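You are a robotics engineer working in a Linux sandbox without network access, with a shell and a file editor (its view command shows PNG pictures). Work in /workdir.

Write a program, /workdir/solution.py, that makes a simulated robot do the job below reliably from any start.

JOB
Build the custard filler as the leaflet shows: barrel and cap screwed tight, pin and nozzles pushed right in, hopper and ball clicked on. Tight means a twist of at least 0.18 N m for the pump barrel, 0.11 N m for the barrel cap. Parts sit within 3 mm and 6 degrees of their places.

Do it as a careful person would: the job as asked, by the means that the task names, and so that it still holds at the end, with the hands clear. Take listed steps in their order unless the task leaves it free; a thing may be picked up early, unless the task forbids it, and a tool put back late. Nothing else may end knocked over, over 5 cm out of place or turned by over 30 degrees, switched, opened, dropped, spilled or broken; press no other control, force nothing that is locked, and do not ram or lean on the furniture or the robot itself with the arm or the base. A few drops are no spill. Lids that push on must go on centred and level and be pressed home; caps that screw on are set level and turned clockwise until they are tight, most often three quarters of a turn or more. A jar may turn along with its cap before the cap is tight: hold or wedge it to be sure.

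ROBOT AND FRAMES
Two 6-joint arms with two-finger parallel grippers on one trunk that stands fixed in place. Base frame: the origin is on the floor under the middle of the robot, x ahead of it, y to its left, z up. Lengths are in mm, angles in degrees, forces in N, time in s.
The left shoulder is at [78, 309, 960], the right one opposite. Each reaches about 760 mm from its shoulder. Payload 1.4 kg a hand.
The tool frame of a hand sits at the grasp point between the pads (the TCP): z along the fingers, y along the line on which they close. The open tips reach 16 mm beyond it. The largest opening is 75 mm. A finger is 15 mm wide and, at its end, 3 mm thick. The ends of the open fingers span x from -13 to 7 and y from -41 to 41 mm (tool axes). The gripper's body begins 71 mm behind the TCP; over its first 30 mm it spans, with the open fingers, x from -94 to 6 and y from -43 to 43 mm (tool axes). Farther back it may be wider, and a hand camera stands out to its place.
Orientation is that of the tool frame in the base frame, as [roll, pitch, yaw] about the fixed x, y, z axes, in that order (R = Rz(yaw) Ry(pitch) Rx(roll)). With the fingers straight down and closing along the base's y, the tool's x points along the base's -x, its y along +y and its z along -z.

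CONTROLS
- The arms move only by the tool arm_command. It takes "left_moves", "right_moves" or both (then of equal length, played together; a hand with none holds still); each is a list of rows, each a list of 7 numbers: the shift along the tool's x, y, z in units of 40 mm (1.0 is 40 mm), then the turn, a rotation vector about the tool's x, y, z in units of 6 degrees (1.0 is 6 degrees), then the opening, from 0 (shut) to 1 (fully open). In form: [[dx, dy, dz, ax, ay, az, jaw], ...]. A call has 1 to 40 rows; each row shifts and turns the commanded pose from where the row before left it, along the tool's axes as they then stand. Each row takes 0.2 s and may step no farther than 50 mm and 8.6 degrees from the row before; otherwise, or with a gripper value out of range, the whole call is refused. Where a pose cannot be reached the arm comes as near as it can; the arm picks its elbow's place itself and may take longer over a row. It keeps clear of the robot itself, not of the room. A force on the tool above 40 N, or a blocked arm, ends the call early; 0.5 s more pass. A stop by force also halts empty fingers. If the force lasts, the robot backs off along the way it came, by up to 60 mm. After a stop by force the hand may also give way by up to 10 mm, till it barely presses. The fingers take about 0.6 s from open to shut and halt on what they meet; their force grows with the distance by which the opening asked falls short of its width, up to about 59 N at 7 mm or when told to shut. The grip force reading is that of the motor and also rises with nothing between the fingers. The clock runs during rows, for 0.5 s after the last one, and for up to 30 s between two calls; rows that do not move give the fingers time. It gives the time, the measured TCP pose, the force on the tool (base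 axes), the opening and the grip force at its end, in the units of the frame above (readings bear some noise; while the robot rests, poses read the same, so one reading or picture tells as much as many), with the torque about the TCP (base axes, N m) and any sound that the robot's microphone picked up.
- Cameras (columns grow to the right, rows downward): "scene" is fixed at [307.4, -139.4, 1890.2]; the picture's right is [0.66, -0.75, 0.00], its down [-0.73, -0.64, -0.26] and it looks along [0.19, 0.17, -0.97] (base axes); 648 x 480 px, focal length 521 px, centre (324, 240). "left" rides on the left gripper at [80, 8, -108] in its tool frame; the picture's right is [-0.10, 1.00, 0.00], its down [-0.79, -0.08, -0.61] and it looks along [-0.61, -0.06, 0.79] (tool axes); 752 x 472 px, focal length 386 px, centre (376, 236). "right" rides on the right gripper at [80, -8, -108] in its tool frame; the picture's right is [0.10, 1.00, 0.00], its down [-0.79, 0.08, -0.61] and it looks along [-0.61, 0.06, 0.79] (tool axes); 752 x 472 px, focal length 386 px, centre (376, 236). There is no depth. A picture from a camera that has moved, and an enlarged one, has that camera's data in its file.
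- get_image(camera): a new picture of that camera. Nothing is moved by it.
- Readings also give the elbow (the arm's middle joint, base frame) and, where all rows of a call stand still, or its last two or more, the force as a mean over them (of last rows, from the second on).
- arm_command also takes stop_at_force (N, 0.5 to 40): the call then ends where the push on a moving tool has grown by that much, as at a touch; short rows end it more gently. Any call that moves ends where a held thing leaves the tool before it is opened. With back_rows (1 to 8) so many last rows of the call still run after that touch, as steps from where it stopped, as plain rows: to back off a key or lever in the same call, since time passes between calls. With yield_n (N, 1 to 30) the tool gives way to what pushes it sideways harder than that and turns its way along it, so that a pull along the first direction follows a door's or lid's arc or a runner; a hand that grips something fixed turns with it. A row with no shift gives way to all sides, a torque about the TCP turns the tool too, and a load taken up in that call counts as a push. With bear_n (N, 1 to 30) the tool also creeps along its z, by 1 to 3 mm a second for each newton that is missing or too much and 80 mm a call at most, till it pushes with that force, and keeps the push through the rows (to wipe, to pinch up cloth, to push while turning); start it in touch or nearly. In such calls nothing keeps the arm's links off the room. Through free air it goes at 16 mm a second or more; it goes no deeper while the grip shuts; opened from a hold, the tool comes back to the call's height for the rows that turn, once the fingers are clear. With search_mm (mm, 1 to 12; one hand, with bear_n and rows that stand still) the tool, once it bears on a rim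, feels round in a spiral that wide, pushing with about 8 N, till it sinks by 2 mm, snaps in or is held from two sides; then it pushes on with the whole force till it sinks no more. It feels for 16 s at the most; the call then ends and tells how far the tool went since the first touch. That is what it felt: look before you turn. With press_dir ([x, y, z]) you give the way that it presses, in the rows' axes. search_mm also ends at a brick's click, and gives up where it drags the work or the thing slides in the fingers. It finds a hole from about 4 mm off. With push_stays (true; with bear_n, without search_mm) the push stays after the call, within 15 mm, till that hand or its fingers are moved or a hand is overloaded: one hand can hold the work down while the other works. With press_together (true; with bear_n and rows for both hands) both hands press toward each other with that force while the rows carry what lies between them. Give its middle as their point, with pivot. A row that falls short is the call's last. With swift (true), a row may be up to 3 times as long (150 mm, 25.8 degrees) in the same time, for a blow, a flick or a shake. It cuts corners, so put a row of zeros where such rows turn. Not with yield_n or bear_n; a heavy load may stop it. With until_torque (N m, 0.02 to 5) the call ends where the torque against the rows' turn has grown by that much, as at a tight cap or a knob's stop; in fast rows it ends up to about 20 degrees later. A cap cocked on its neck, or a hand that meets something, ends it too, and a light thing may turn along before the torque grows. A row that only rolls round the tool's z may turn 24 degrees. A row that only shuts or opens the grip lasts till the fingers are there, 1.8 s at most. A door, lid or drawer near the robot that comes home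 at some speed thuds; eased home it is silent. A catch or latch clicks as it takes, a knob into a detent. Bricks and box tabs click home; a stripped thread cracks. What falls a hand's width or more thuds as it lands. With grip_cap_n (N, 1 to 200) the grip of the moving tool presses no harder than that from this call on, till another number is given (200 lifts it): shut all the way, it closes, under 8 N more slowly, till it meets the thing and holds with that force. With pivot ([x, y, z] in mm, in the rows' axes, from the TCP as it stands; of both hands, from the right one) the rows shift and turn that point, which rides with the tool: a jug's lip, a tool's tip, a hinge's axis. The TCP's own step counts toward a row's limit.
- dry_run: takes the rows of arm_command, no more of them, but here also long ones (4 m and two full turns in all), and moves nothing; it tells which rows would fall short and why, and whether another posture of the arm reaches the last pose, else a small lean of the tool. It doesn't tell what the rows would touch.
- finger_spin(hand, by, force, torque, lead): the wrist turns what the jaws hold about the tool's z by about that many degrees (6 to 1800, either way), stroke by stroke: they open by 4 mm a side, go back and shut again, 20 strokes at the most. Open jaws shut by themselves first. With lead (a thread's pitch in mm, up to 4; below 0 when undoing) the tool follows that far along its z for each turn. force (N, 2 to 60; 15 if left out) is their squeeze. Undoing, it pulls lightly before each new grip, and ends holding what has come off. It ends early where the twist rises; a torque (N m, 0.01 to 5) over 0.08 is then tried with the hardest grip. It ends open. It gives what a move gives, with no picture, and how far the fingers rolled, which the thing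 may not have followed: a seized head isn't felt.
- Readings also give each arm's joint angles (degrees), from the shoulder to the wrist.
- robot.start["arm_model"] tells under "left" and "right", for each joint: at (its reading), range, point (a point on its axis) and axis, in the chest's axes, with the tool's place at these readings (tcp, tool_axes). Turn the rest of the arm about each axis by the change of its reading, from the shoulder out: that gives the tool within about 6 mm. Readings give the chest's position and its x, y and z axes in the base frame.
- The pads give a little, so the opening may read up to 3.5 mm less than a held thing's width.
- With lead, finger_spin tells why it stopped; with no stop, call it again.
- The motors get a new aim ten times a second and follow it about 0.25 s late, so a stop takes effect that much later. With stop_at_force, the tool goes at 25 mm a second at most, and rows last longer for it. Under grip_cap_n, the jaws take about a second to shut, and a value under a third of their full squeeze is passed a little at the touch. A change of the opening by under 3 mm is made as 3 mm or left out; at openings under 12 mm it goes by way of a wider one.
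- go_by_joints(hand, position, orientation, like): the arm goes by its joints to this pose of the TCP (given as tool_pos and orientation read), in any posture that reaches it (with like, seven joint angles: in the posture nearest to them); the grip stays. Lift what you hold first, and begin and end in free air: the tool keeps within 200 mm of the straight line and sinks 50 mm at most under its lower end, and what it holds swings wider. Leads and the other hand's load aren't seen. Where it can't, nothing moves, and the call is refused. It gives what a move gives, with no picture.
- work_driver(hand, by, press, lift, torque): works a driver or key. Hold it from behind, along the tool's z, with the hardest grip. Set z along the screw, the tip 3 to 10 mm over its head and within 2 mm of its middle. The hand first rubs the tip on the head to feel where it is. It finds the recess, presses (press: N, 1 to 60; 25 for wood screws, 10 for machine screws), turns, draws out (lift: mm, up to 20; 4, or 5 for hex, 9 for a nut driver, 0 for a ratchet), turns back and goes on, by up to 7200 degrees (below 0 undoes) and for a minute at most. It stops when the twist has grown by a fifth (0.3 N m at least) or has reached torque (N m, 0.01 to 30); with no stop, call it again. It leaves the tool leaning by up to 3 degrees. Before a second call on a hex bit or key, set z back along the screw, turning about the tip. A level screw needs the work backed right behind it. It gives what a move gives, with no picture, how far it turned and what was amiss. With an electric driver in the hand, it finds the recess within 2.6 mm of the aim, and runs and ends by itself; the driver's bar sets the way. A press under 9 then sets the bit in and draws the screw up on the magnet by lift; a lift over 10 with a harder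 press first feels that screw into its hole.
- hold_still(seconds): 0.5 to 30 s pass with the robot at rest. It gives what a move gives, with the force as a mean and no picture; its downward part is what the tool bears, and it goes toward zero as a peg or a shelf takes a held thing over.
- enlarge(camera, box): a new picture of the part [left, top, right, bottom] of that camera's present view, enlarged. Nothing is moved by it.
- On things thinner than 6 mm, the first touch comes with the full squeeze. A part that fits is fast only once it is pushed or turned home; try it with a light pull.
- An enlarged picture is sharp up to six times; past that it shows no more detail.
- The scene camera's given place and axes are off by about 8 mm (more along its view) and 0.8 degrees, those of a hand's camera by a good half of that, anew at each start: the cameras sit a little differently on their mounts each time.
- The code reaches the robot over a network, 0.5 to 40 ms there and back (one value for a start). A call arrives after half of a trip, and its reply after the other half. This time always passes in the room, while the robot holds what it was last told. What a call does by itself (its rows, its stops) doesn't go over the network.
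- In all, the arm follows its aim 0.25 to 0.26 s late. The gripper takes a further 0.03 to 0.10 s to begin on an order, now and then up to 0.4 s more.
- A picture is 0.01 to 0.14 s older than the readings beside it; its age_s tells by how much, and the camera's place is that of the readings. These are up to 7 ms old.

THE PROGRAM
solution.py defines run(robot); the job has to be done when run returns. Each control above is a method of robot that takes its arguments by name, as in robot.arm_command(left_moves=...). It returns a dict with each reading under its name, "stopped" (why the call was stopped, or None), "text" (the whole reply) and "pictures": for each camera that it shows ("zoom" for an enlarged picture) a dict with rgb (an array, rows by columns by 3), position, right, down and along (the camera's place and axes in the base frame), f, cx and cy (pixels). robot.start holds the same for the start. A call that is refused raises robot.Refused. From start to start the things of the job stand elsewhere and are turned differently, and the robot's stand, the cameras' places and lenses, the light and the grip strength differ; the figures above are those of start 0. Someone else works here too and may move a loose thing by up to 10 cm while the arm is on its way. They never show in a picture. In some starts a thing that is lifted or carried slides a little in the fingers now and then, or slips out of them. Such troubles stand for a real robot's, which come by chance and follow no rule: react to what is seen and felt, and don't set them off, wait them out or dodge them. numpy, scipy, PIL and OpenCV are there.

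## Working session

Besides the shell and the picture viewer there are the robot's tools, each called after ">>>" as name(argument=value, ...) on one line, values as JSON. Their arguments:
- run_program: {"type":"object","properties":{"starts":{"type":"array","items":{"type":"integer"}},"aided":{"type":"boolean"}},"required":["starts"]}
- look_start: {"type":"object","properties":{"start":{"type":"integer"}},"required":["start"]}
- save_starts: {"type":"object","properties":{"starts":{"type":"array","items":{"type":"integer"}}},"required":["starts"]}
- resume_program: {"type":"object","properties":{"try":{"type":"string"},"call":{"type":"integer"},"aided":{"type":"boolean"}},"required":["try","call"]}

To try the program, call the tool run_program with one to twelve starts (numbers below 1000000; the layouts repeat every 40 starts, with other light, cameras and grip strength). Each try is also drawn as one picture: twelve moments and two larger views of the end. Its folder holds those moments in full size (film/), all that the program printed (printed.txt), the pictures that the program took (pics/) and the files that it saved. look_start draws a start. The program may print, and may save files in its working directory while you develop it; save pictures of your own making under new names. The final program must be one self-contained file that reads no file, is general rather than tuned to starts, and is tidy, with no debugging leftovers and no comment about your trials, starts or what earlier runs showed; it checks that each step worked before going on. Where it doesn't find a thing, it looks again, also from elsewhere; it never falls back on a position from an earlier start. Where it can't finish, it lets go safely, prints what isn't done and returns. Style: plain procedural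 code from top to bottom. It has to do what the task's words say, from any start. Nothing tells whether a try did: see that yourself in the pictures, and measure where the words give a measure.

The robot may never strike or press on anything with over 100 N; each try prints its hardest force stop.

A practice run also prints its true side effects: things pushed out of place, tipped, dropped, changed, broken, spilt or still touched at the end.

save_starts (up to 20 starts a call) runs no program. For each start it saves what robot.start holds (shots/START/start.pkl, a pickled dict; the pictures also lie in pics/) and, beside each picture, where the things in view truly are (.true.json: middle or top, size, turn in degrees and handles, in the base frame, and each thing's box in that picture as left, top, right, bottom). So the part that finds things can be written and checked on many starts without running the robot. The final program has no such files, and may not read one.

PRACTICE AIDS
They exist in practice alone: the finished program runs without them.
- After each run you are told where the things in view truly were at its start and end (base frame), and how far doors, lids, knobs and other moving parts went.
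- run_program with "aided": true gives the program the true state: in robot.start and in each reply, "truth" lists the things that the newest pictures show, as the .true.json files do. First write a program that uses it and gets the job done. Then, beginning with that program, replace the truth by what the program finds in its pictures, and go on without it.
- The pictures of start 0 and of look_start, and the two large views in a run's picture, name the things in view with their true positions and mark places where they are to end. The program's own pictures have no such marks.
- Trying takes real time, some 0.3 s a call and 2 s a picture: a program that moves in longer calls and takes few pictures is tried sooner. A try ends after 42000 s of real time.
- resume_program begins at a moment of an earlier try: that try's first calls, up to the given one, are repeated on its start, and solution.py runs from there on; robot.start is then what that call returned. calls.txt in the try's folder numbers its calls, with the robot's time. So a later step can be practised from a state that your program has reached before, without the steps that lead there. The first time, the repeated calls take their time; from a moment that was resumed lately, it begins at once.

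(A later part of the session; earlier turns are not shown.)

View /workdir/runs/064_start11/film.png

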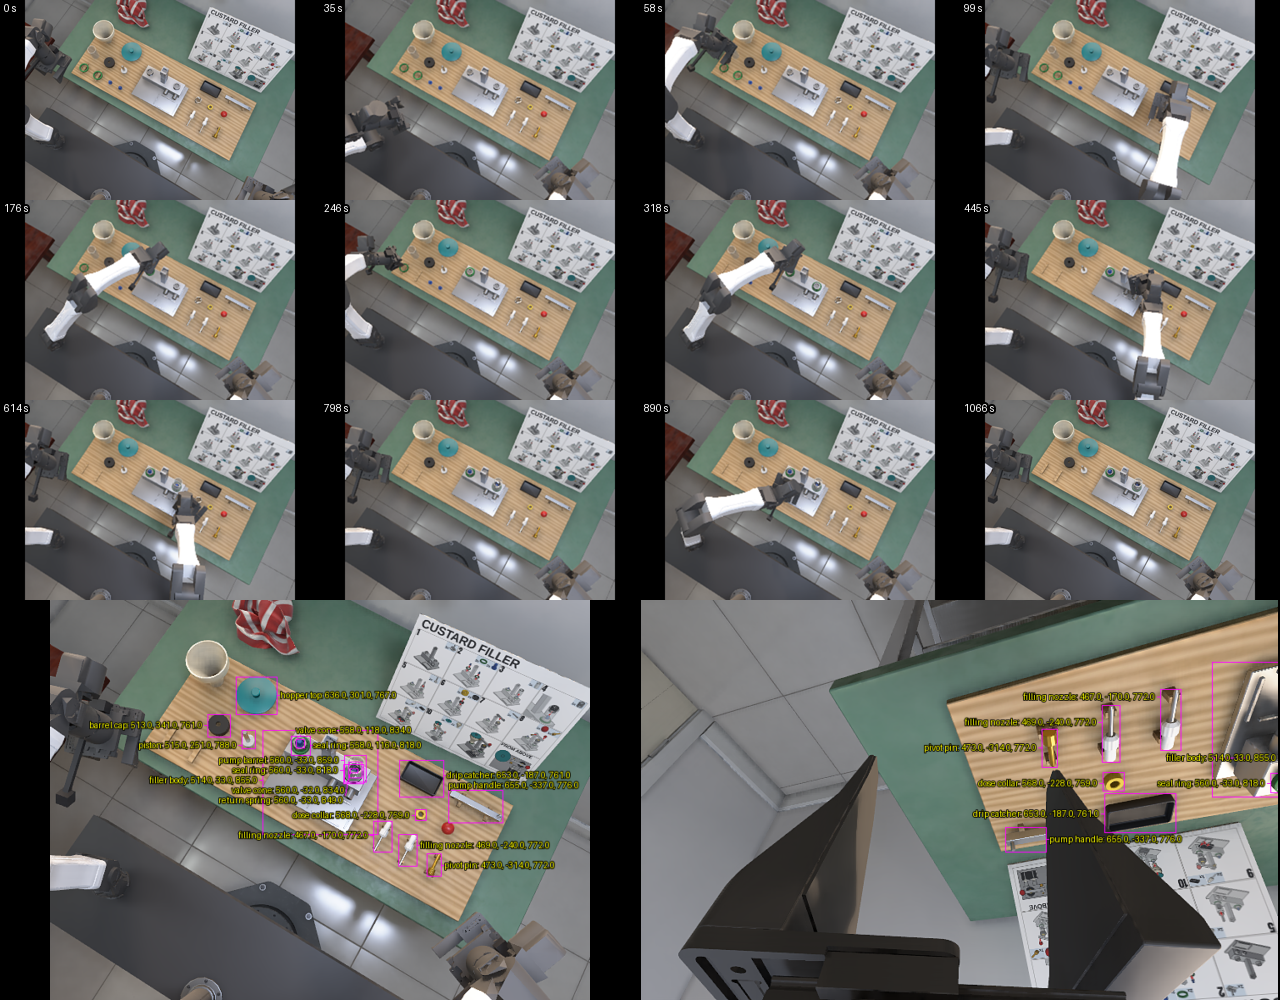

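```bash
cd /workdir/dev; sed -n 456,532p ../runs/064_start11/dev.txt | grep -v "trim\|glide" | cut -c1-150; echo; sed -n 182,192p ../runs/064_start8/dev.txt | cut -c1-150;  sed -n 240,250p ../runs/064_start8/dev.txt | cut -c1-150; sed -n 342,612p ../runs/064_start8/dev.txt | grep "stroke\|SEATED" | cut -c1-150
```

```text
[441 596s r892]   grasp spring right tilt 42 3.23 True
[445 602s r897]   fit spring [445] q 0.50 d [ 3.7  4.4 -0.2 -0.4  0.  -0. ]
[449 606s r901]   fit spring [449, 445] q 0.42 d [-0.2 -3.1  1.1 -0.4  0.1 -0. ]
[449 606s r901]   fit spring [449, 445] q 0.42 d [-0.6 -3.3  1.2 -0.7  1.9  0. ]
[454 610s r908]   search ('spring',) 0.64 [192.2  20.1  12.3  90.5  12.7  12.8]
[458 616s r915]   search ('spring',) 0.66 [198.5  10.7  -2.1  -2.    0.4  -0. ]
[458 616s r916]   fit spring [453] q 0.44 d [ 1.   0.2 -0.9 -0.1  0.   0.2]
[458 616s r916]   fit spring [457] q 0.38 d [  5.9  -3.1  -0.3   2.4  -9.  -24.5]
[458 616s r916]   fit spring [453] q 0.52 d [-2.2  3.3 -4.2 -0.7 -1.2 -0. ]
[458 616s r916]   fit spring [457] q 0.51 d [ 2.5 -3.4  4.1  0.7  1.3  0. ]
[458 616s r916]   candidate spring 0 0.64 [np.float64(0.6), np.float64(0.67)]
[458 616s r916]   grasp spring right tilt 42 3.23 True
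[462 623s r923]   fit spring [462] q 0.51 d [-2.6 -0.3  0.7 -0.5 -0.6 -0. ]
[466 627s r927]   fit spring [466, 462] q 0.49 d [-1.1  0.5  1.3 -0.1 -0.2 -0. ]
[468 629s r930] pick miss [ 3.4 -1.2 -0.1  0.2  0.5 -0.1]
[469 630s r931] gap 36.7 for 32 [ 3.6 -1.4 -0.4  0.2  0.5 -0.1]
[472 634s r934]   grasp spring right tilt 42 3.23 True
[476 638s r938]   fit spring [476] q 0.50 d [ 1.1  2.2 -0.  -0.3 -0.3  0. ]
[480 641s r941]   fit spring [480, 476] q 0.51 d [ 0.8  0.6 -0.9 -0.2  0.1  0. ]
[482 644s r943] pick miss [ 1.1  1.2  0.4 -0.3  0.3 -0.1]
[483 645s r945] gap 34.7 for 32 [ 0.4  1.1  0.4 -0.3  0.2 -0.1]
[486 648s r950]   fit spring [486] q 0.32 d [ 0.  0. -0. -0.  0. -0.]
[486 648s r950]   fit spring [486] q 0.49 d [ 0.5  0.4 -3.9 -0.2 -0.   0.2]
[486 648s r950]   fit spring [486] q 0.49 d [ 0.5  0.4 -4.  -0.1 -0.2  0.4]
[486 648s r950]   fit spring [486] q 0.49 d [ 0.4  0.5 -3.9 -0.2 -0.6  0.9]
[486 648s r950] pinch spring [ 0.4  2.9 -3.2]
[490 652s r958]   fit body [489] q 0.65 d [ 1.4  0.8 -0.9 -0.4 -0.  -0.3]
[490 652s r958]   fit body [489, 490] q 0.68 d [-0.   0.1 -0.  -0.   0.   0. ]
[490 652s r958]   fit barrel [489, 490] q 0.70 d [-1.9  2.  -1.3 -0.8 -0.8  0. ]
[490 652s r958]   fit spring [490] q 0.51 d [-0. -0. -0. -0. -0. -0.]
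[490 652s r958]   fit spring [490] q 0.54 d [-0.   0.3 -0.2 -0.1 -0.6  0.2]
[490 652s r958] look spring [ 2.280e+01 -4.340e+01  1.032e+02 -1.000e-01 -2.000e-01  4.000e-01] [-0.8  1.4 -0.3] verr [-1.5  3.6 -1.1]
[496 658s r967]   fit body [495] q 0.66 d [-0.5  0.3  0.9  0.   0.  -0. ]
[496 658s r967]   fit body [495, 496] q 0.69 d [ 0.2 -0.2  0.  -0.  -0.  -0.1]
[496 658s r967]   fit barrel [495, 496] q 0.66 d [ 0.  -0.   0.2  0.2  0.2 -0. ]
[496 658s r967]   fit spring [496] q 0.49 d [-0.  0. -0. -0. -0.  0.]
[496 658s r967]   fit spring [496] q 0.50 d [ 0.4  0.3 -0.8  0.  -0.4  0.1]
[496 658s r967]   fit spring [496] q 0.45 d [ 1.8  0.2 -6.  -0.5 -5.8  0.6]
[496 658s r967]   fit spring [496] q 0.44 d [ 2.   0.1 -6.2 -0.5 -5.9  0.7]
[496 658s r967] look spring [ 0.2 -1.7 72.1 -0.3 -0.   0.2] [-0.8  1.4 -0.1] verr [-1.8  4.  -1. ]
[498 662s r973] dip 0.0 [ 0.1  0.5 53.3 -1.3 -0.7 -0. ]
[501 663s r977]   fit body [500] q 0.64 d [ 0.3  0.2 -1.   0.1  0.   0.2]
[501 663s r978]   fit body [500, 501] q 0.66 d [ 0.3 -0.4  0.1 -0.  -0.  -0.1]
[501 663s r978]   fit barrel [500, 501] q 0.60 d [-0.2  0.4  0.2 -0.2  0.2  0. ]
[501 663s r978]   fit spring [501] q 0.46 d [ 0. -0.  0. -0. -0. -0.]
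[501 663s r978]   fit spring [501] q 0.51 d [ 0.2  0.3 -0.6  0.   0.1  0.1]
[501 663s r978]   fit spring [501] q 0.50 d [ 0.4  0.5 -0.7  0.   0.4  0.8]
[501 663s r978]   fit spring [501] q 0.45 d [ 1.8  0.1 -6.  -0.4 -5.5  0.6]
[501 663s r978] look spring [-0.3 -0.3 54.1 -1.6 -0.8 -0.1] [-0.9  1.8  0.1] verr [-1.7  3.1 -0.7]
[501 663s r978] STATE entered spring
[502 664s r982] feed 48 [-1.   2.3 52.7  0.8  0.2 -0. ] [3.7 2.3 0.7]
[503 669s r994] rock [-1.3  1.2 49.9  0.4  0.2  0. ]
[509 673s r1003]   fit body [508] q 0.65 d [-1.   0.1  1.8  0.1  0.   0.1]
[509 673s r1004]   fit body [508, 509] q 0.68 d [ 0.4 -0.5  0.  -0.1  0.  -0.2]
[509 673s r1004] look spring  [-0.9  1.8  0.1] 
[509 673s r1004]   fit spring [509] q 0.62 d [-2.   2.8 -4.4 -0.4  0.4 -0. ]
[509 673s r1004] SEATED spring 0.62 [-3.1  4.4 -4.3 -0.4  0.4 -0. ] verr [-2.2  4.7 -4.3]
[514 678s r1009]   fit body [513] q 0.58 d [-0.4  0.7 -1.5 -0.2 -0.1  0.1]
[514 678s r1009]   fit body [513, 514] q 0.61 d [ 0.1  0.1  0.1 -0.1 -0.  -0. ]
[514 678s r1009] look spring  [-0.9  1.8  0.1] 
[514 678s r1009]   fit spring [514] q 0.59 d [-1.2  3.1 -3.6 -0.5  0.7 -0. ]
[514 678s r1009] SEATED spring 0.59 [-2.3  4.8 -3.5 -0.5  0.7 -0. ] verr [-1.4  5.1 -3.4]
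[514 678s r1009] TROUBLE the spring does not sit right 
[514 678s r1009] STATE trouble

[204 339s r498] STATE ring 2
[204 339s r498]   grasp cone 1 left tilt 26 3.21 True
[208 347s r507]   fit cone [208] q 0.07 d [ 2.6 -0.9 -0.3 -0.  -0.   0. ]
[208 347s r508]   fit cone [208] q 0.11 d [ 4.  -2.  -1.  -4.1 -4.6 -0. ]
[213 352s r514]   search ('cone 1',) 0.95 [-186.3 -133.1   -0.2   -0.9    0.2   -0. ]
[213 352s r514]   search ('cone 1',) 0.00 None
[213 352s r514]   fit cone [212] q 0.74 d [ 0.4 -0.1 -0.4  0.   0.1  0. ]
[213 352s r514]   candidate cone 1 0 0.95 [np.float64(0.95)]
[213 352s r514]   grasp cone 1 left tilt 26 3.21 True
[217 360s r521]   fit cone [217] q 0.71 d [ 0.8 -0.1  0.9  0.   0.  -0. ]
[219 362s r523]     glide [ 0.5  1.8  0.4 -2.6  1.   1.1] err [ 0.11 -0.49 -0.18 -0.22  0.06 -0.06] aim-read [ 0.56  0.26  0.68 -0.62  0.64  0.46] L
[265 405s r585] STATE cone 1
[265 405s r586]   grasp cone 2 left tilt 46 2.96 True
[269 412s r592]   fit cone [269] q 0.17 d [ 4.6  8.6  2.4  0.   0.1 -0. ]
[269 412s r592]   fit cone [269] q 0.18 d [ 1.9 -3.7  3.5 -5.   4.7 -0. ]
[274 419s r600]   search ('cone 2',) 0.90 [-2.59e+02 -5.02e+01  0.00e+00 -2.00e-01  1.00e-01 -0.00e+00]
[278 423s r607]   search ('cone 2',) 0.93 [-2.601e+02 -4.780e+01  4.000e-01 -2.000e-01  4.000e-01  0.000e+00]
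[278 423s r607]   fit cone [277] q 0.74 d [ 2.   1.1  0.6  0.4 -0.1  0. ]
[278 423s r607]   fit cone [277] q 0.74 d [-0.3  0.2  0.2 -0.  -0.   0. ]
[278 423s r607]   candidate cone 2 0 0.9 [np.float64(0.93), np.float64(0.93)]
[278 423s r607]   grasp cone 2 left tilt 50 3.06 True
[282 432s r615]   fit cone [282] q 0.72 d [ 0.  -0.6  1.1  0.  -0.  -0. ]
[375 539s r762] SEATED barrel 0.63 [-0.1  0.6  1.7 -1.1 -0.  -0. ] verr [ 0.3  1.4 -4.2]
[386 557s r777] SEATED barrel 0.56 [-1.6 -0.2  6.  -0.2  0.9 -0. ] verr [-0.5 -0.1  0.1]
[389 563s r786] stroke 13.5 14 twist 0.07 [ 4.6 -0.5  0.4  0.   0.9  0.8] [-3.4 -3.1  0.4] [0.25 0.08 0.04]
[395 570s r792] SEATED barrel 0.55 [-1.4 -0.2  5.5 -0.3  1.  -0. ] verr [-0.2  0.1 -0.4]
[398 576s r803] stroke 13.5 14 twist 0.03 [ 0.1 -0.7 -0.7 -0.   0.2  0.8] [-3.7 -3.4  2.1] [0.29 0.08 0.01]
[404 582s r811] SEATED barrel 0.57 [-1.5 -0.1  4.7 -0.1  1.  -0. ] verr [-1.3 -0.  -0.2]
[407 588s r821] stroke 13.5 14 twist 0.08 [-1.7 -0.8 -0.7 -0.1 -0.   0.9] [-5.8 -3.   1.5] [ 0.36 -0.02  0.07]
[413 594s r827] SEATED barrel 0.57 [-1.4 -0.1  4.1 -0.2  1.  -0. ] verr [-1.3 -0.  -0.8]
[416 600s r837] stroke 13.5 14 twist 0.03 [-0.6 -0.8  0.2  0.2 -0.2  0.8] [-1.7 -3.2 -0.3] [ 0.14 -0.09  0.01]
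[422 606s r843] SEATED barrel 0.58 [-1.3 -0.1  3.5 -0.2  1.  -0. ] verr [-1.1  0.  -0.4]
[425 613s r854] stroke 13.5 14 twist 0.10 [-7.  -0.7 -3.1 -0.  -0.7  1. ] [-3.7 -4.1  1.8] [0.16 0.07 0.08]
[431 619s r862] SEATED barrel 0.57 [-1.4 -0.2  2.8 -0.3  1.1 -0. ] verr [-1.2  0.  -0.1]
[434 625s r873] stroke 13.5 14 twist 0.06 [ 0.7 -0.7  1.  -0.2  0.2  0.8] [-2.4 -2.7  0.9] [0.21 0.02 0.04]
[440 631s r881] SEATED barrel 0.58 [-2.3 -0.5  3.2 -0.2  0.6 -0. ] verr [-2.4 -0.3  0.3]
[443 638s r895] stroke 13.5 14 twist 0.06 [-2.5  0.1 -2.9 -0.2 -0.1  0.4] [-5.4 -3.1  3.4] [0.28 0.11 0.04]
[449 644s r904] SEATED barrel 0.57 [-1.4 -0.2  1.5 -0.2  1.  -0. ] verr [-1.3 -0.  -0.4]
[452 650s r919] stroke 13.5 14 twist 0.07 [-0.5 -0.8 -0.5  0.2  0.1  0.9] [-4.3 -3.9  2.1] [ 0.34 -0.06  0.05]
[458 657s r928] SEATED barrel 0.57 [-1.9 -0.5  2.  -0.3  0.4 -0. ] verr [-2.1 -0.2  1.1]
[461 664s r937] stroke 23.299999999999997 4 twist 0.08 [ 0.9  0.4 -0.3 -0.4  0.5  0.4] [ 0.9 -0.1  1.9] [0.04 0.14 0.07]
[467 668s r943] SEATED barrel 0.6 [ 0.1 -0.2  1.4  0.2  0.7  0. ] verr [ 0.1 -0.3  0.5]
[470 678s r963] stroke 13.5 14 twist 0.11 [-4.2 -1.8 -1.5 -0.2 -0.3  0.9] [-3.8 -5.   2.1] [0.32 0.14 0.09]
[476 684s r972] SEATED barrel 0.62 [-1.5 -0.3 -0.  -0.2  0.4 -0. ] verr [-1.7 -0.1  0.1]
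[479 691s r982] stroke 23.299999999999997 4 twist 0.31 [-2.5 -0.3  4.2 -0.5 -1.  -0.1] [ 5.9  2.7 -1. ] [0.23 0.4  0.31]
[485 696s r989] SEATED barrel 0.62 [-0.1 -0.1  0.1 -0.3 -0.7 -0. ] verr [-1.   0.1  0.2]
[488 700s r995] stroke 23.299999999999997 4 twist 0.20 [-5.3 -0.8  3.6 -0.2 -1.4 -0.7] [ 5.   1.8 -0.1] [0.06 0.14 0.19]
[494 704s r1004] SEATED barrel 0.62 [-0.4  0.1 -0.  -0.2 -0.6 -0. ] verr [-1.3  0.3  0.1]
[497 708s r1013] stroke 23.299999999999997 4 twist 0.30 [-5.3 -0.9  4.3 -0.5 -1.5 -0.7] [ 5.8  1.3 -1.5] [0.08 0.22 0.29]
[503 712s r1022] SEATED barrel 0.62 [-0.2  0.   0.  -0.3 -0.6 -0. ] verr [-1.2  0.2  0.1]
[506 717s r1031] stroke 23.299999999999997 4 twist 0.24 [-4.3 -0.7  4.9 -0.3 -1.5 -0.8] [4.6 1.3 0. ] [0.1  0.2  0.24]
[512 721s r1040] SEATED barrel 0.62 [ 0.1 -0.1  0.2 -0.2 -0.7 -0. ] verr [-0.8  0.   0.3]
[515 725s r1048] stroke 23.299999999999997 4 twist 0.26 [-5.3 -1.   3.6 -0.6 -1.4 -0.9] [4.5 2.  0.2] [0.1  0.23 0.25]
[521 729s r1057] SEATED barrel 0.63 [-0.3  0.  -0.  -0.2 -0.6 -0. ] verr [-1.2  0.2  0.1]
[524 733s r1066] stroke 23.299999999999997 4 twist 0.17 [-5.2 -1.   5.  -0.6 -1.6 -0.9] [ 2.7  1.9 -1.2] [ 0.07 -0.01  0.17]
[530 737s r1076] SEATED barrel 0.62 [-0.5  0.1 -0.1 -0.4 -0.5 -0. ] verr [-1.3  0.3  0. ]
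[533 742s r1085] stroke 23.299999999999997 4 twist 0.31 [-2.3 -0.7  5.2 -0.8 -1.4 -0.8] [ 6.6  2.5 -1.3] [0.09 0.26 0.3 ]
[539 746s r1094] SEATED barrel 0.62 [-0.  -0.1  0.1 -0.3 -0.6 -0. ] verr [-0.9  0.1  0.2]
[542 751s r1104] stroke 23.299999999999997 4 twist 0.26 [-4.8 -1.1  4.6 -0.3 -1.6 -0.9] [5.5 1.1 0.4] [0.02 0.22 0.25]
[548 755s r1112] SEATED barrel 0.62 [-0.7  0.2 -0.2 -0.3 -0.4 -0. ] verr [-1.5  0.3 -0.1]
[551 759s r1122] stroke 23.299999999999997 4 twist 0.27 [-4.8 -1.1  5.  -0.3 -1.4 -0.7] [6.1 1.7 0.1] [0.11 0.22 0.26]
[557 764s r1130] SEATED barrel 0.63 [-1.   0.3 -0.3 -0.1 -0.6 -0. ] verr [-1.9  0.4 -0.2]
[560 767s r1138] stroke 23.299999999999997 4 twist 0.26 [-7.3 -0.6  3.2 -0.3 -2.1 -1. ] [6.7 1.4 0.2] [0.1  0.25 0.26]
[566 772s r1146] SEATED barrel 0.62 [-0.4  0.1 -0.1 -0.3 -0.6 -0. ] verr [-1.3  0.2 -0. ]
[569 776s r1155] stroke 23.299999999999997 4 twist 0.33 [-3.4 -1.1  5.1 -0.2 -1.6 -0.8] [ 5.   2.  -1.1] [0.16 0.22 0.32]
[575 780s r1164] SEATED barrel 0.63 [-0.6  0.1 -0.2 -0.3 -0.6 -0. ] verr [-1.5  0.4 -0.1]
[578 784s r1172] stroke 23.299999999999997 4 twist 0.26 [-8.2 -0.7  3.6 -0.4 -2.4 -1.2] [5.2 1.2 0.6] [0.04 0.19 0.26]
[584 788s r1181] SEATED barrel 0.62 [-0.6  0.2 -0.1 -0.3 -0.5 -0. ] verr [-1.5  0.4 -0. ]
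[587 792s r1189] stroke 23.299999999999997 4 twist 0.26 [-5.9 -0.7  4.1 -0.7 -1.8 -1.1] [ 6.   1.6 -0.5] [0.04 0.2  0.26]
[593 796s r1197] SEATED barrel 0.62 [-0.4  0.1 -0.1 -0.2 -0.6 -0. ] verr [-1.3  0.2  0. ]
[596 800s r1206] stroke 23.299999999999997 4 twist 0.29 [-2.8 -0.9  5.1 -0.7 -1.5 -0.9] [ 7.5  2.5 -0.8] [0.09 0.24 0.28]
[602 805s r1215] SEATED barrel 0.62 [-0.4  0.1 -0.1 -0.1 -0.7 -0. ] verr [-1.4  0.2 -0. ]
[605 809s r1223] stroke 23.299999999999997 4 twist 0.31 [-5.  -1.   4.8 -0.7 -1.7 -1.1] [ 7.   2.2 -0.3] [0.13 0.19 0.3 ]
[611 813s r1231] SEATED barrel 0.63 [-0.4  0.1 -0.1 -0.1 -0.8 -0. ] verr [-1.4  0.2 -0. ]
[614 817s r1238] stroke 23.299999999999997 4 twist 0.42 [-1.8 -1.2  4.6 -0.8 -1.3 -1. ] [ 6.3  0.9 -1.6] [0.16 0.24 0.4 ]
[620 822s r1249] SEATED barrel 0.62 [-0.1 -0.1  0.1 -0.3 -0.5 -0. ] verr [-0.9  0.1  0.2]
```

```bash
cd /workdir/dev; for s in 9 13; do echo == $s; grep "DROPTEST\|CMP\|candidate\|FAILED\|Trouble\|RESCUED\|rescue\|drop at\|STOPPED\|STATE ready\|pinch\|  grasp\|search ('handle',) .*" ../runs/064_start$s/dev.txt | sed 's/np.float64//g; s/ r[0-9]*\]/]/; s/\] / /' | cut -c1-135; done
```

```text
== 9
[75 115s   search ('handle',) 0.41 [347.2 135.5  16.6   0.    0.    1.2]
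[75 115s   search ('handle',) 0.00 None
[79 144s   search ('handle',) 0.86 [320.1  89.3  17.5  -0.7  -0.5   0. ]
[83 157s   search ('handle',) 0.56 [331.5 136.6   4.3 -72.9  -2.   10.9]
[83 157s   candidate handle 1 0.86 [(0.87)]
[83 157s STATE ready
[83 157s DROPTEST cone 1 board 120
[83 157s   grasp cone 1 left tilt 26 3.23 True
[98 187s pinch cone 1 [ 0.  -0.9 -0.9]
[99 189s drop at [425. 224. 880.]
[107 196s   candidate cone 1 0 0.99 [(0.99)]
[107 196s CMP found cone 1 est [423. 224. 760.] tilt 1 head -12 true ([423.0, 213.0, 764.0], 0, -89.0)
[107 196s   grasp cone 1 left tilt 26 3.23 True
[121 215s pinch cone 1 [-0.  -1.8 -2.2]
[121 215s RESCUED cone 1 0
[126 222s DROPTEST spring board 150
[126 222s   grasp spring right tilt 42 3.3 True
[141 242s pinch spring [ 0.6  1.1 -3.6]
[142 244s drop at [ 558. -131.  908.]
[154 257s   candidate spring 0 0.63 [(0.59), (0.7)]
[154 257s CMP found spring est [ 560. -134.  758.] tilt 1 head 28 true ([542.0, -142.0, 767.0], 0, -87.0)
[154 257s   grasp spring right tilt 42 3.31 True
[168 275s pinch spring [ 0.5  0.8 -1.6]
[168 275s RESCUED spring 0
[173 282s DROPTEST pin board 120
[173 282s   grasp pin right tilt 34 2.32 True
[187 297s pinch pin [ 0.1 -0.5 -0.2]
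[188 299s drop at [ 410. -275.  874.]
[196 306s   candidate pin 0 0.77 [(0.78)]
[196 306s CMP found pin est [ 417. -277.  753.] tilt 97 head 2 true ([404.0, -283.0, 759.0], 82, -89.0)
[196 306s   grasp pin right tilt 34 2.32 True
[210 323s pinch pin [ 0.2 -2.3 -1.2]
[210 323s RESCUED pin 0
[211 327s STOPPED stopped in row 17 (right hand): the held thing left the tool; the commanded pose is now the measured one
[211 327s FAILED pin 0 * Z) @ tool)
    raise Trouble('the %s arm %s' % (hand, reply['stopped']))
main.Trouble: the right arm stopped in row 17 (right hand): the held thing left the tool; the commanded pose is now the measured one
[216 332s DROPTEST piston board 130
[216 332s   grasp piston left tilt 50 3.22 True
[232 351s pinch piston [ 0.  -0.9 -0.4]
[233 353s drop at [485. 210. 897.]
[241 361s   candidate piston 0 0.65 [(0.64)]
[245 365s   candidate piston 1 0.65 [(0.65)]
[245 365s CMP found piston est [420. 193. 755.] tilt 101 head 168 true ([416.0, 184.0, 764.0], 101, -82.0)
[245 365s   rescue piston 0 0.65 [np.int64(0), np.int64(5)] [-2.0e+02 -1.6e+02 -1.0e-01  0.0e+00  0.0e+00  0.0e+00]
[259 394s pinch piston [-0.1  0.9 -3. ]
[266 408s CMP set piston est [382. 243. 783.] tilt 1 head -28 true ([385.0, 229.0, 788.0], 0, 100.0)
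[266 408s   grasp piston left tilt 50 3.22 True
[280 427s pinch piston [ 0.  -1.4 -0.9]
[280 427s RESCUED piston 1
[285 441s DROPTEST collar board 150
[285 441s   grasp collar right tilt 42 3.17 True
[300 460s pinch collar [ 0.2 -0.8 -0.1]
[301 462s drop at [ 524. -274.  897.]
[313 476s   candidate collar 0 0.85 [(0.89), (0.89)]
[313 476s CMP found collar est [ 522. -273.  754.] tilt 0 head 130 true ([509.0, -283.0, 759.0], 0, -88.0)
[313 476s   grasp collar right tilt 42 3.17 True
[327 495s pinch collar [ 0.3 -0.1 -1.6]
[327 495s RESCUED collar 0
[332 501s DROPTEST ball board 130
[332 501s   grasp ball right tilt 42 3.19 True
[346 516s pinch ball [ 0.3  1.2 -1.2]
[347 518s drop at [ 566. -352.  886.]
[367 541s   candidate ball 2 0.76 [(0.84), (0.84)]
[367 541s CMP found ball est [ 467. -362.  764.] tilt 0 head 118 true None
[367 541s   grasp ball right tilt 42 3.25 True
[381 558s pinch ball [-0.1  2.7 -0.2]
[381 558s RESCUED ball 0
[386 567s DROPTEST cap board 160
[386 567s   grasp cap left tilt 46 2.15 True
[401 587s pinch cap [ 0.1 -0.5 -2.1]
[402 589s drop at [482. 285. 915.]
[414 600s   candidate cap 0 0.77 [(0.84), (0.84)]
[414 600s CMP found cap est [477. 284. 757.] tilt 1 head -47 true ([479.0, 271.0, 761.0], 0, -89.0)
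[414 600s   grasp cap left tilt 46 2.48 True
[428 615s pinch cap [ 0.1 -1.7 -2. ]
[428 615s RESCUED cap 0
[433 622s DROPTEST ring 1 plate 160
[433 622s   grasp ring 1 left tilt 26 3.24 True
[447 640s pinch ring 1 [0.4 0.1 0.6]
[448 644s drop at [469. 107. 913.]
[460 657s   candidate ring 1 0 0.9 [(0.94), (0.94)]
[460 657s CMP found ring 1 est [466. 104. 765.] tilt 0 head 33 true ([462.0, 93.0, 768.0], 0, -92.0)
[460 657s   grasp ring 1 left tilt 26 3.24 True
[474 678s pinch ring 1 [ 0.1 -2.3 -0.1]
[474 678s RESCUED ring 1 0
[479 690s DROPTEST handle board 140
[479 690s   grasp handle right tilt 46 3.33 True
[494 710s pinch handle [-0.4  1.  -1.2]
[495 712s drop at [ 582. -302.  884.]
[503 720s   search ('handle',) 0.87 [ 2.978e+02 -5.200e+00  8.800e+00  8.920e+01 -1.000e-01  3.000e-01]
[507 733s   search ('handle',) 0.86 [ 499.2  233.6  -18.2    9.8 -138.9  -98.6]
[507 733s   candidate handle 0 0.87 [(0.84)]
[507 733s CMP found handle est [ 553. -308.  756.] tilt 90 head -177 true ([541.0, -316.0, 760.0], 90, -89.0)
[507 733s   rescue handle 0 0.39 [np.int64(1), np.int64(8)] [ 280.  -160.     7.7    0.     0.     0. ]
[521 763s pinch handle [ 0.3  8.5 -1.7]
[522 765s STOPPED stopped in row 7 (right hand): the held thing left the tool; the commanded pose is now the measured one
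[522 765s FAILED handle 30 * Z) @ tool)
    raise Trouble('the %s arm %s' % (hand, reply['stopped']))
main.Trouble: the right arm stopped in row 7 (right hand): the held thing left the tool; the commanded pose is now the measured one
[527 770s DROPTEST lid board 150
[527 770s   grasp lid left tilt 34 3.32 True
[543 790s pinch lid [ 0.  -0.8 -0.8]
[544 792s drop at [624. 269. 894.]
[556 804s   candidate lid 0 0.8 [(0.86), (0.86)]
[556 804s CMP found lid est [615. 270. 764.] tilt 1 head -121 true ([615.0, 253.0, 767.0], 0, -89.0)
[556 804s   grasp lid left tilt 34 3.33 True
[568 820s STOPPED stopped in row 4 (left hand): the held thing left the tool; the commanded pose is now the measured one
[573 825s   grasp lid left tilt 34 3.34 True
[588 838s pinch lid [ 0.1 -0.6 -1.4]
[588 838s RESCUED lid 0
[593 845s DROPTEST hopper board 120
[593 845s   grasp hopper left tilt 34 3.35 True
[607 861s pinch hopper [ 0.6 -0.8 -0.3]
[608 864s drop at [592. 460. 939.]
[621 877s   candidate hopper 0 0.7 [(0.41)]
[637 898s   candidate hopper 3 0.63 [(0.22)]
[645 909s   candidate hopper 4 0.62 [(0.45)]
[786 1126s   candidate hopper 42 0.52 [(0.09)]
[868 1255s FAILED hopper /workdir/dev/wrap.py", line 100, in drop_test
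    raise Trouble('the %s is not to be found' % name)
main.Trouble: the hopper is not to be found
== 13
[75 113s   search ('handle',) 0.63 [320.5  94.9  14.3   0.    0.    0.6]
[79 142s   candidate pin 0 0.69 [(0.69)]
[88 156s   candidate barrel 0 0.66 [(0.64), (0.64)]
[96 168s   candidate barrel 1 0.64 [(0.66), (0.67)]
[96 168s STATE ready
[96 168s DROPTEST nozzle 1 board 130
[96 168s   grasp nozzle 1 right tilt 42 3.24 True
[111 189s pinch nozzle 1 [ 0.2 -0.2 -1.1]
[112 191s drop at [ 425. -278.  882.]
[120 198s   candidate nozzle 1 0 0.79 [(0.79)]
[120 198s CMP found nozzle 1 est [ 410. -281.  755.] tilt 91 head -1 true ([413.0, -273.0, 762.0], 90, -90.0)
[120 198s   grasp nozzle 1 right tilt 42 2.48 True
[134 215s pinch nozzle 1 [0.1 0.9 5.5]
[134 215s RESCUED nozzle 1 0
[139 223s DROPTEST barrel board 110
[139 223s   grasp barrel left tilt 50 2.77 True
[153 243s   candidate barrel 0 0.67 [(0.68), (0.68)]
[153 243s   grasp barrel left tilt 50 2.77 True
[167 261s pinch barrel [ 0.1  0.2 -0.4]
[168 263s drop at [518. 438. 887.]
[180 277s   candidate barrel 0 0.55 [(0.53)]
[188 292s   candidate barrel 1 0.55 [(0.52)]
[200 312s   candidate barrel 3 0.56 [(0.34)]
[208 325s   candidate barrel 4 0.58 [(0.56)]
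[220 346s CMP found barrel est [459. 417. 769.] tilt 90 head 22 true ([446.0, 421.0, 774.0], 90, -67.0)
[220 346s   rescue barrel 0 0.95 [np.int64(0), np.int64(7)] [-160.   -80.    -0.2    0.     0.     0. ]
[233 370s   candidate barrel 0 0.56 [(0.53)]
[241 385s   candidate barrel 1 0.58 [(0.56)]
[265 420s   rescue barrel 0 0.95 [np.int64(0), np.int64(7)] [-160.   -80.    -0.2    0.     0.     0. ]
[278 447s   candidate barrel 0 0.62 [(0.58)]
[302 480s   rescue barrel 0 0.95 [np.int64(0), np.int64(7)] [-160.   -80.    -0.2    0.     0.     0. ]
[315 505s   candidate barrel 0 0.61 [(0.58)]
[339 537s   rescue barrel 0 0.95 [np.int64(0), np.int64(7)] [-160.   -80.    -0.2    0.     0.     0. ]
[352 562s   candidate barrel 0 0.62 [(0.59)]
[372 590s   rescue barrel 0 0.95 [np.int64(0), np.int64(7)] [-160.   -80.    -0.2    0.     0.     0. ]
[385 615s   candidate barrel 0 0.62 [(0.59)]
[405 643s   rescue barrel 0 0.95 [np.int64(0), np.int64(7)] [-160.   -80.    -0.2    0.     0.     0. ]
[418 668s   candidate barrel 0 0.61 [(0.59)]
[438 696s   rescue barrel 0 0.95 [np.int64(0), np.int64(7)] [-160.   -80.    -0.2    0.     0.     0. ]
[451 721s   candidate barrel 0 0.57 [(0.54)]
[459 736s   candidate barrel 1 0.58 [(0.52)]
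[467 751s   candidate barrel 2 0.56 [(0.56)]
[487 780s FAILED barrel Traceback (most recent call last):
    raise Trouble('the %s cannot be taken up' % name)
main.Trouble: the barrel cannot be taken up
[490 784s DROPTEST cone 2 plate 160
[490 784s   grasp cone 2 left tilt 46 2.97 True
[504 803s pinch cone 2 [-0.2  0.4 -2.4]
[505 806s drop at [478.  99. 919.]
[517 818s   candidate cone 2 0 0.84 [(0.86), (0.86)]
[517 818s CMP found cone 2 est [480. 102. 772.] tilt 0 head 16 true ([472.0, 109.0, 776.0], 0, -87.0)
[517 818s   grasp cone 2 right tilt 42 3.23 True
[532 842s   grasp cone 2 right tilt 42 3.23 True
[546 855s pinch cone 2 [ 0.1 -0.7 -1. ]
[546 855s RESCUED cone 2 0
[551 866s DROPTEST tray board 150
[551 866s   grasp tray right tilt 38 3.22 True
[565 881s pinch tray [-0.3 -2.2 -0.2]
[566 883s drop at [ 636. -181.  897.]
[578 896s   candidate tray 0 0.79 [(0.78), (0.77)]
[578 896s CMP found tray est [ 629. -181.  751.] tilt 3 head 141 true ([626.0, -168.0, 761.0], 0, -89.0)
[578 896s   grasp tray right tilt 34 3.18 True
[592 914s pinch tray [-0.8  1.5  1.9]
[592 914s RESCUED tray 0
[597 921s DROPTEST ring 1 board 150
[597 921s   grasp ring 1 left tilt 38 3.21 True
[612 944s pinch ring 1 [-0.7 -2.3 -1.1]
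[613 946s drop at [401. 301. 901.]
[621 954s   candidate ring 1 0 0.88 [(0.88)]
[621 954s CMP found ring 1 est [399. 299. 750.] tilt 1 head -35 true ([390.0, 303.0, 756.0], 0, -93.0)
[621 954s   grasp ring 1 left tilt 26 3.23 True
[635 972s pinch ring 1 [ 0.1 -1.6 -0.8]
[635 972s RESCUED ring 1 0
[640 979s DROPTEST pin plate 200
[640 979s   grasp pin right tilt 34 2.32 True
[655 996s pinch pin [ 0.1  1.  -0.6]
[656 1002s drop at [483.  58. 938.]
[670 1022s   candidate pin 0 0.71 [(0.73), (0.76)]
[670 1022s CMP found pin est [496.  57. 759.] tilt 103 head -149 true ([477.0, 77.0, 771.0], 82, -140.0)
[670 1022s   grasp pin left tilt 2 0.3 True
[674 1040s   rescue pin 0 0.43 [np.int64(1), np.int64(44)] [ 400.  -160.     8.8   -0.    -0.  -120. ]
[686 1095s STOPPED stopped in row 2 (right hand): the force on the tool passed its limit at 42 N (the readings are from after the stop)
[690 1099s   rescue pin 0 0.67 [np.int64(1), np.int64(44)] [ 420.  -100.     8.8    0.     0.    90. ]
[705 1142s pinch pin [-0.   0.4  1.2]
[713 1157s CMP set pin est [ 452. -365.  756.] tilt 90 head 90 true ([460.0, -353.0, 759.0], 82, 148.0)
[713 1157s   grasp pin right tilt 22 1.89 True
[728 1179s pinch pin [-0.1  2.  -2.6]
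[728 1179s RESCUED pin 1
[734 1194s DROPTEST spring plate 170
[734 1194s   grasp spring right tilt 42 3.34 True
[748 1213s pinch spring [ 0.4  1.4 -2.5]
[749 1218s drop at [478. 100. 929.]
[763 1238s   candidate spring 0 0.59 [(0.64), (0.64)]
[771 1247s CMP found spring est [479.  91. 771.] tilt 1 head -108 true ([464.0, 107.0, 779.0], 0, -89.0)
[771 1247s   grasp spring right tilt 42 3.23 True
[786 1272s pinch spring [ 1.4 -2.1  1.4]
[786 1272s RESCUED spring 0
[791 1282s DROPTEST piston plate 200
[791 1282s   grasp piston left tilt 54 3.28 True
[806 1305s pinch piston [-0.1 -1.5 -1.4]
[807 1308s drop at [477. 100. 965.]
[819 1321s   candidate piston 0 0.65 [(0.67), (0.67)]
[819 1321s CMP found piston est [425. 139. 763.] tilt 112 head 137 true ([416.0, 146.0, 771.0], 112, -145.0)
[819 1321s   rescue piston 0 0.84 [np.int64(0), np.int64(6)] [-2.6e+02 -1.0e+02 -1.0e-01  0.0e+00  0.0e+00  0.0e+00]
[833 1348s pinch piston [ -0.3   4.9 -10.5]
[840 1361s CMP set piston est [458. 299. 781.] tilt 0 head 114 true ([450.0, 300.0, 788.0], 0, -138.0)
[840 1361s   grasp piston left tilt 54 3.28 True
[854 1379s pinch piston [-0.2 -1.4  0. ]
[854 1379s RESCUED piston 1
[859 1385s DROPTEST ball plate 200
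[859 1385s   grasp ball right tilt 42 3.3 True
[874 1404s pinch ball [0.2 5.5 1.1]
[875 1410s drop at [478. 104. 964.]
[888 1428s   candidate ball 0 0.78 [(0.78), (0.78)]
[888 1428s CMP found ball est [479. 104. 773.] tilt 1 head -154 true None
[888 1428s   grasp ball right tilt 42 3.25 True
[903 1451s pinch ball [ 0.2  3.5 -0.3]
[903 1451s RESCUED ball 0
[908 1461s DROPTEST collar plate 200
[908 1461s   grasp collar right tilt 42 3.29 True
[922 1476s pinch collar [ 0.1  0.5 -1.2]
[923 1480s drop at [474.  58. 952.]
[935 1498s   candidate collar 0 0.82 [(0.81), (0.81)]
[935 1498s CMP found collar est [474.  61. 766.] tilt 0 head 99 true ([467.0, 70.0, 771.0], 0, -89.0)
[935 1498s   grasp collar right tilt 42 3.23 True
[950 1522s pinch collar [ 0.2 -1.8 -1. ]
[950 1522s RESCUED collar 0
[955 1529s DROPTEST cap plate 200
[955 1529s   grasp cap left tilt 46 2.21 True
[970 1553s pinch cap [-0.2  0.1 -0.2]
[971 1557s drop at [474.  98. 954.]
[983 1569s   candidate cap 0 0.65 [(0.64), (0.64)]
[991 1576s   candidate cap 1 0.65 [(0.65), (0.65)]
[991 1576s CMP found cap est [473. 102. 768.] tilt 2 head -23 true ([466.0, 109.0, 773.0], 0, -88.0)
[991 1576s   grasp cap right tilt 42 3.19 True
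[1006 1600s pinch cap [ 0.2 -1.6 -1.9]
[1006 1600s RESCUED cap 0
```

```bash
cd /workdir/dev; wc -l src/*; free -m; ls /workdir/runs | tail -20
```

```text
   218 src/a_geometry.py
    86 src/b_kit.py
   152 src/c_vision.py
   363 src/d_arm.py
   301 src/e_looking.py
   214 src/f_planning.py
   581 src/g_handling.py
   141 src/h_job.py
  2056 total
               total        used        free      shared  buff/cache   available
Mem:            3984         369        3568          13         285        3615
Swap:              0           0           0
061_start12
061_start19
061_start4
061_start7
062_start0
062_start1
062_start2
062_start3
062_start4
062_start5
062_start6
062_start7
063_start11
063_start13
063_start8
063_start9
064_start11
064_start13
064_start8
064_start9
```

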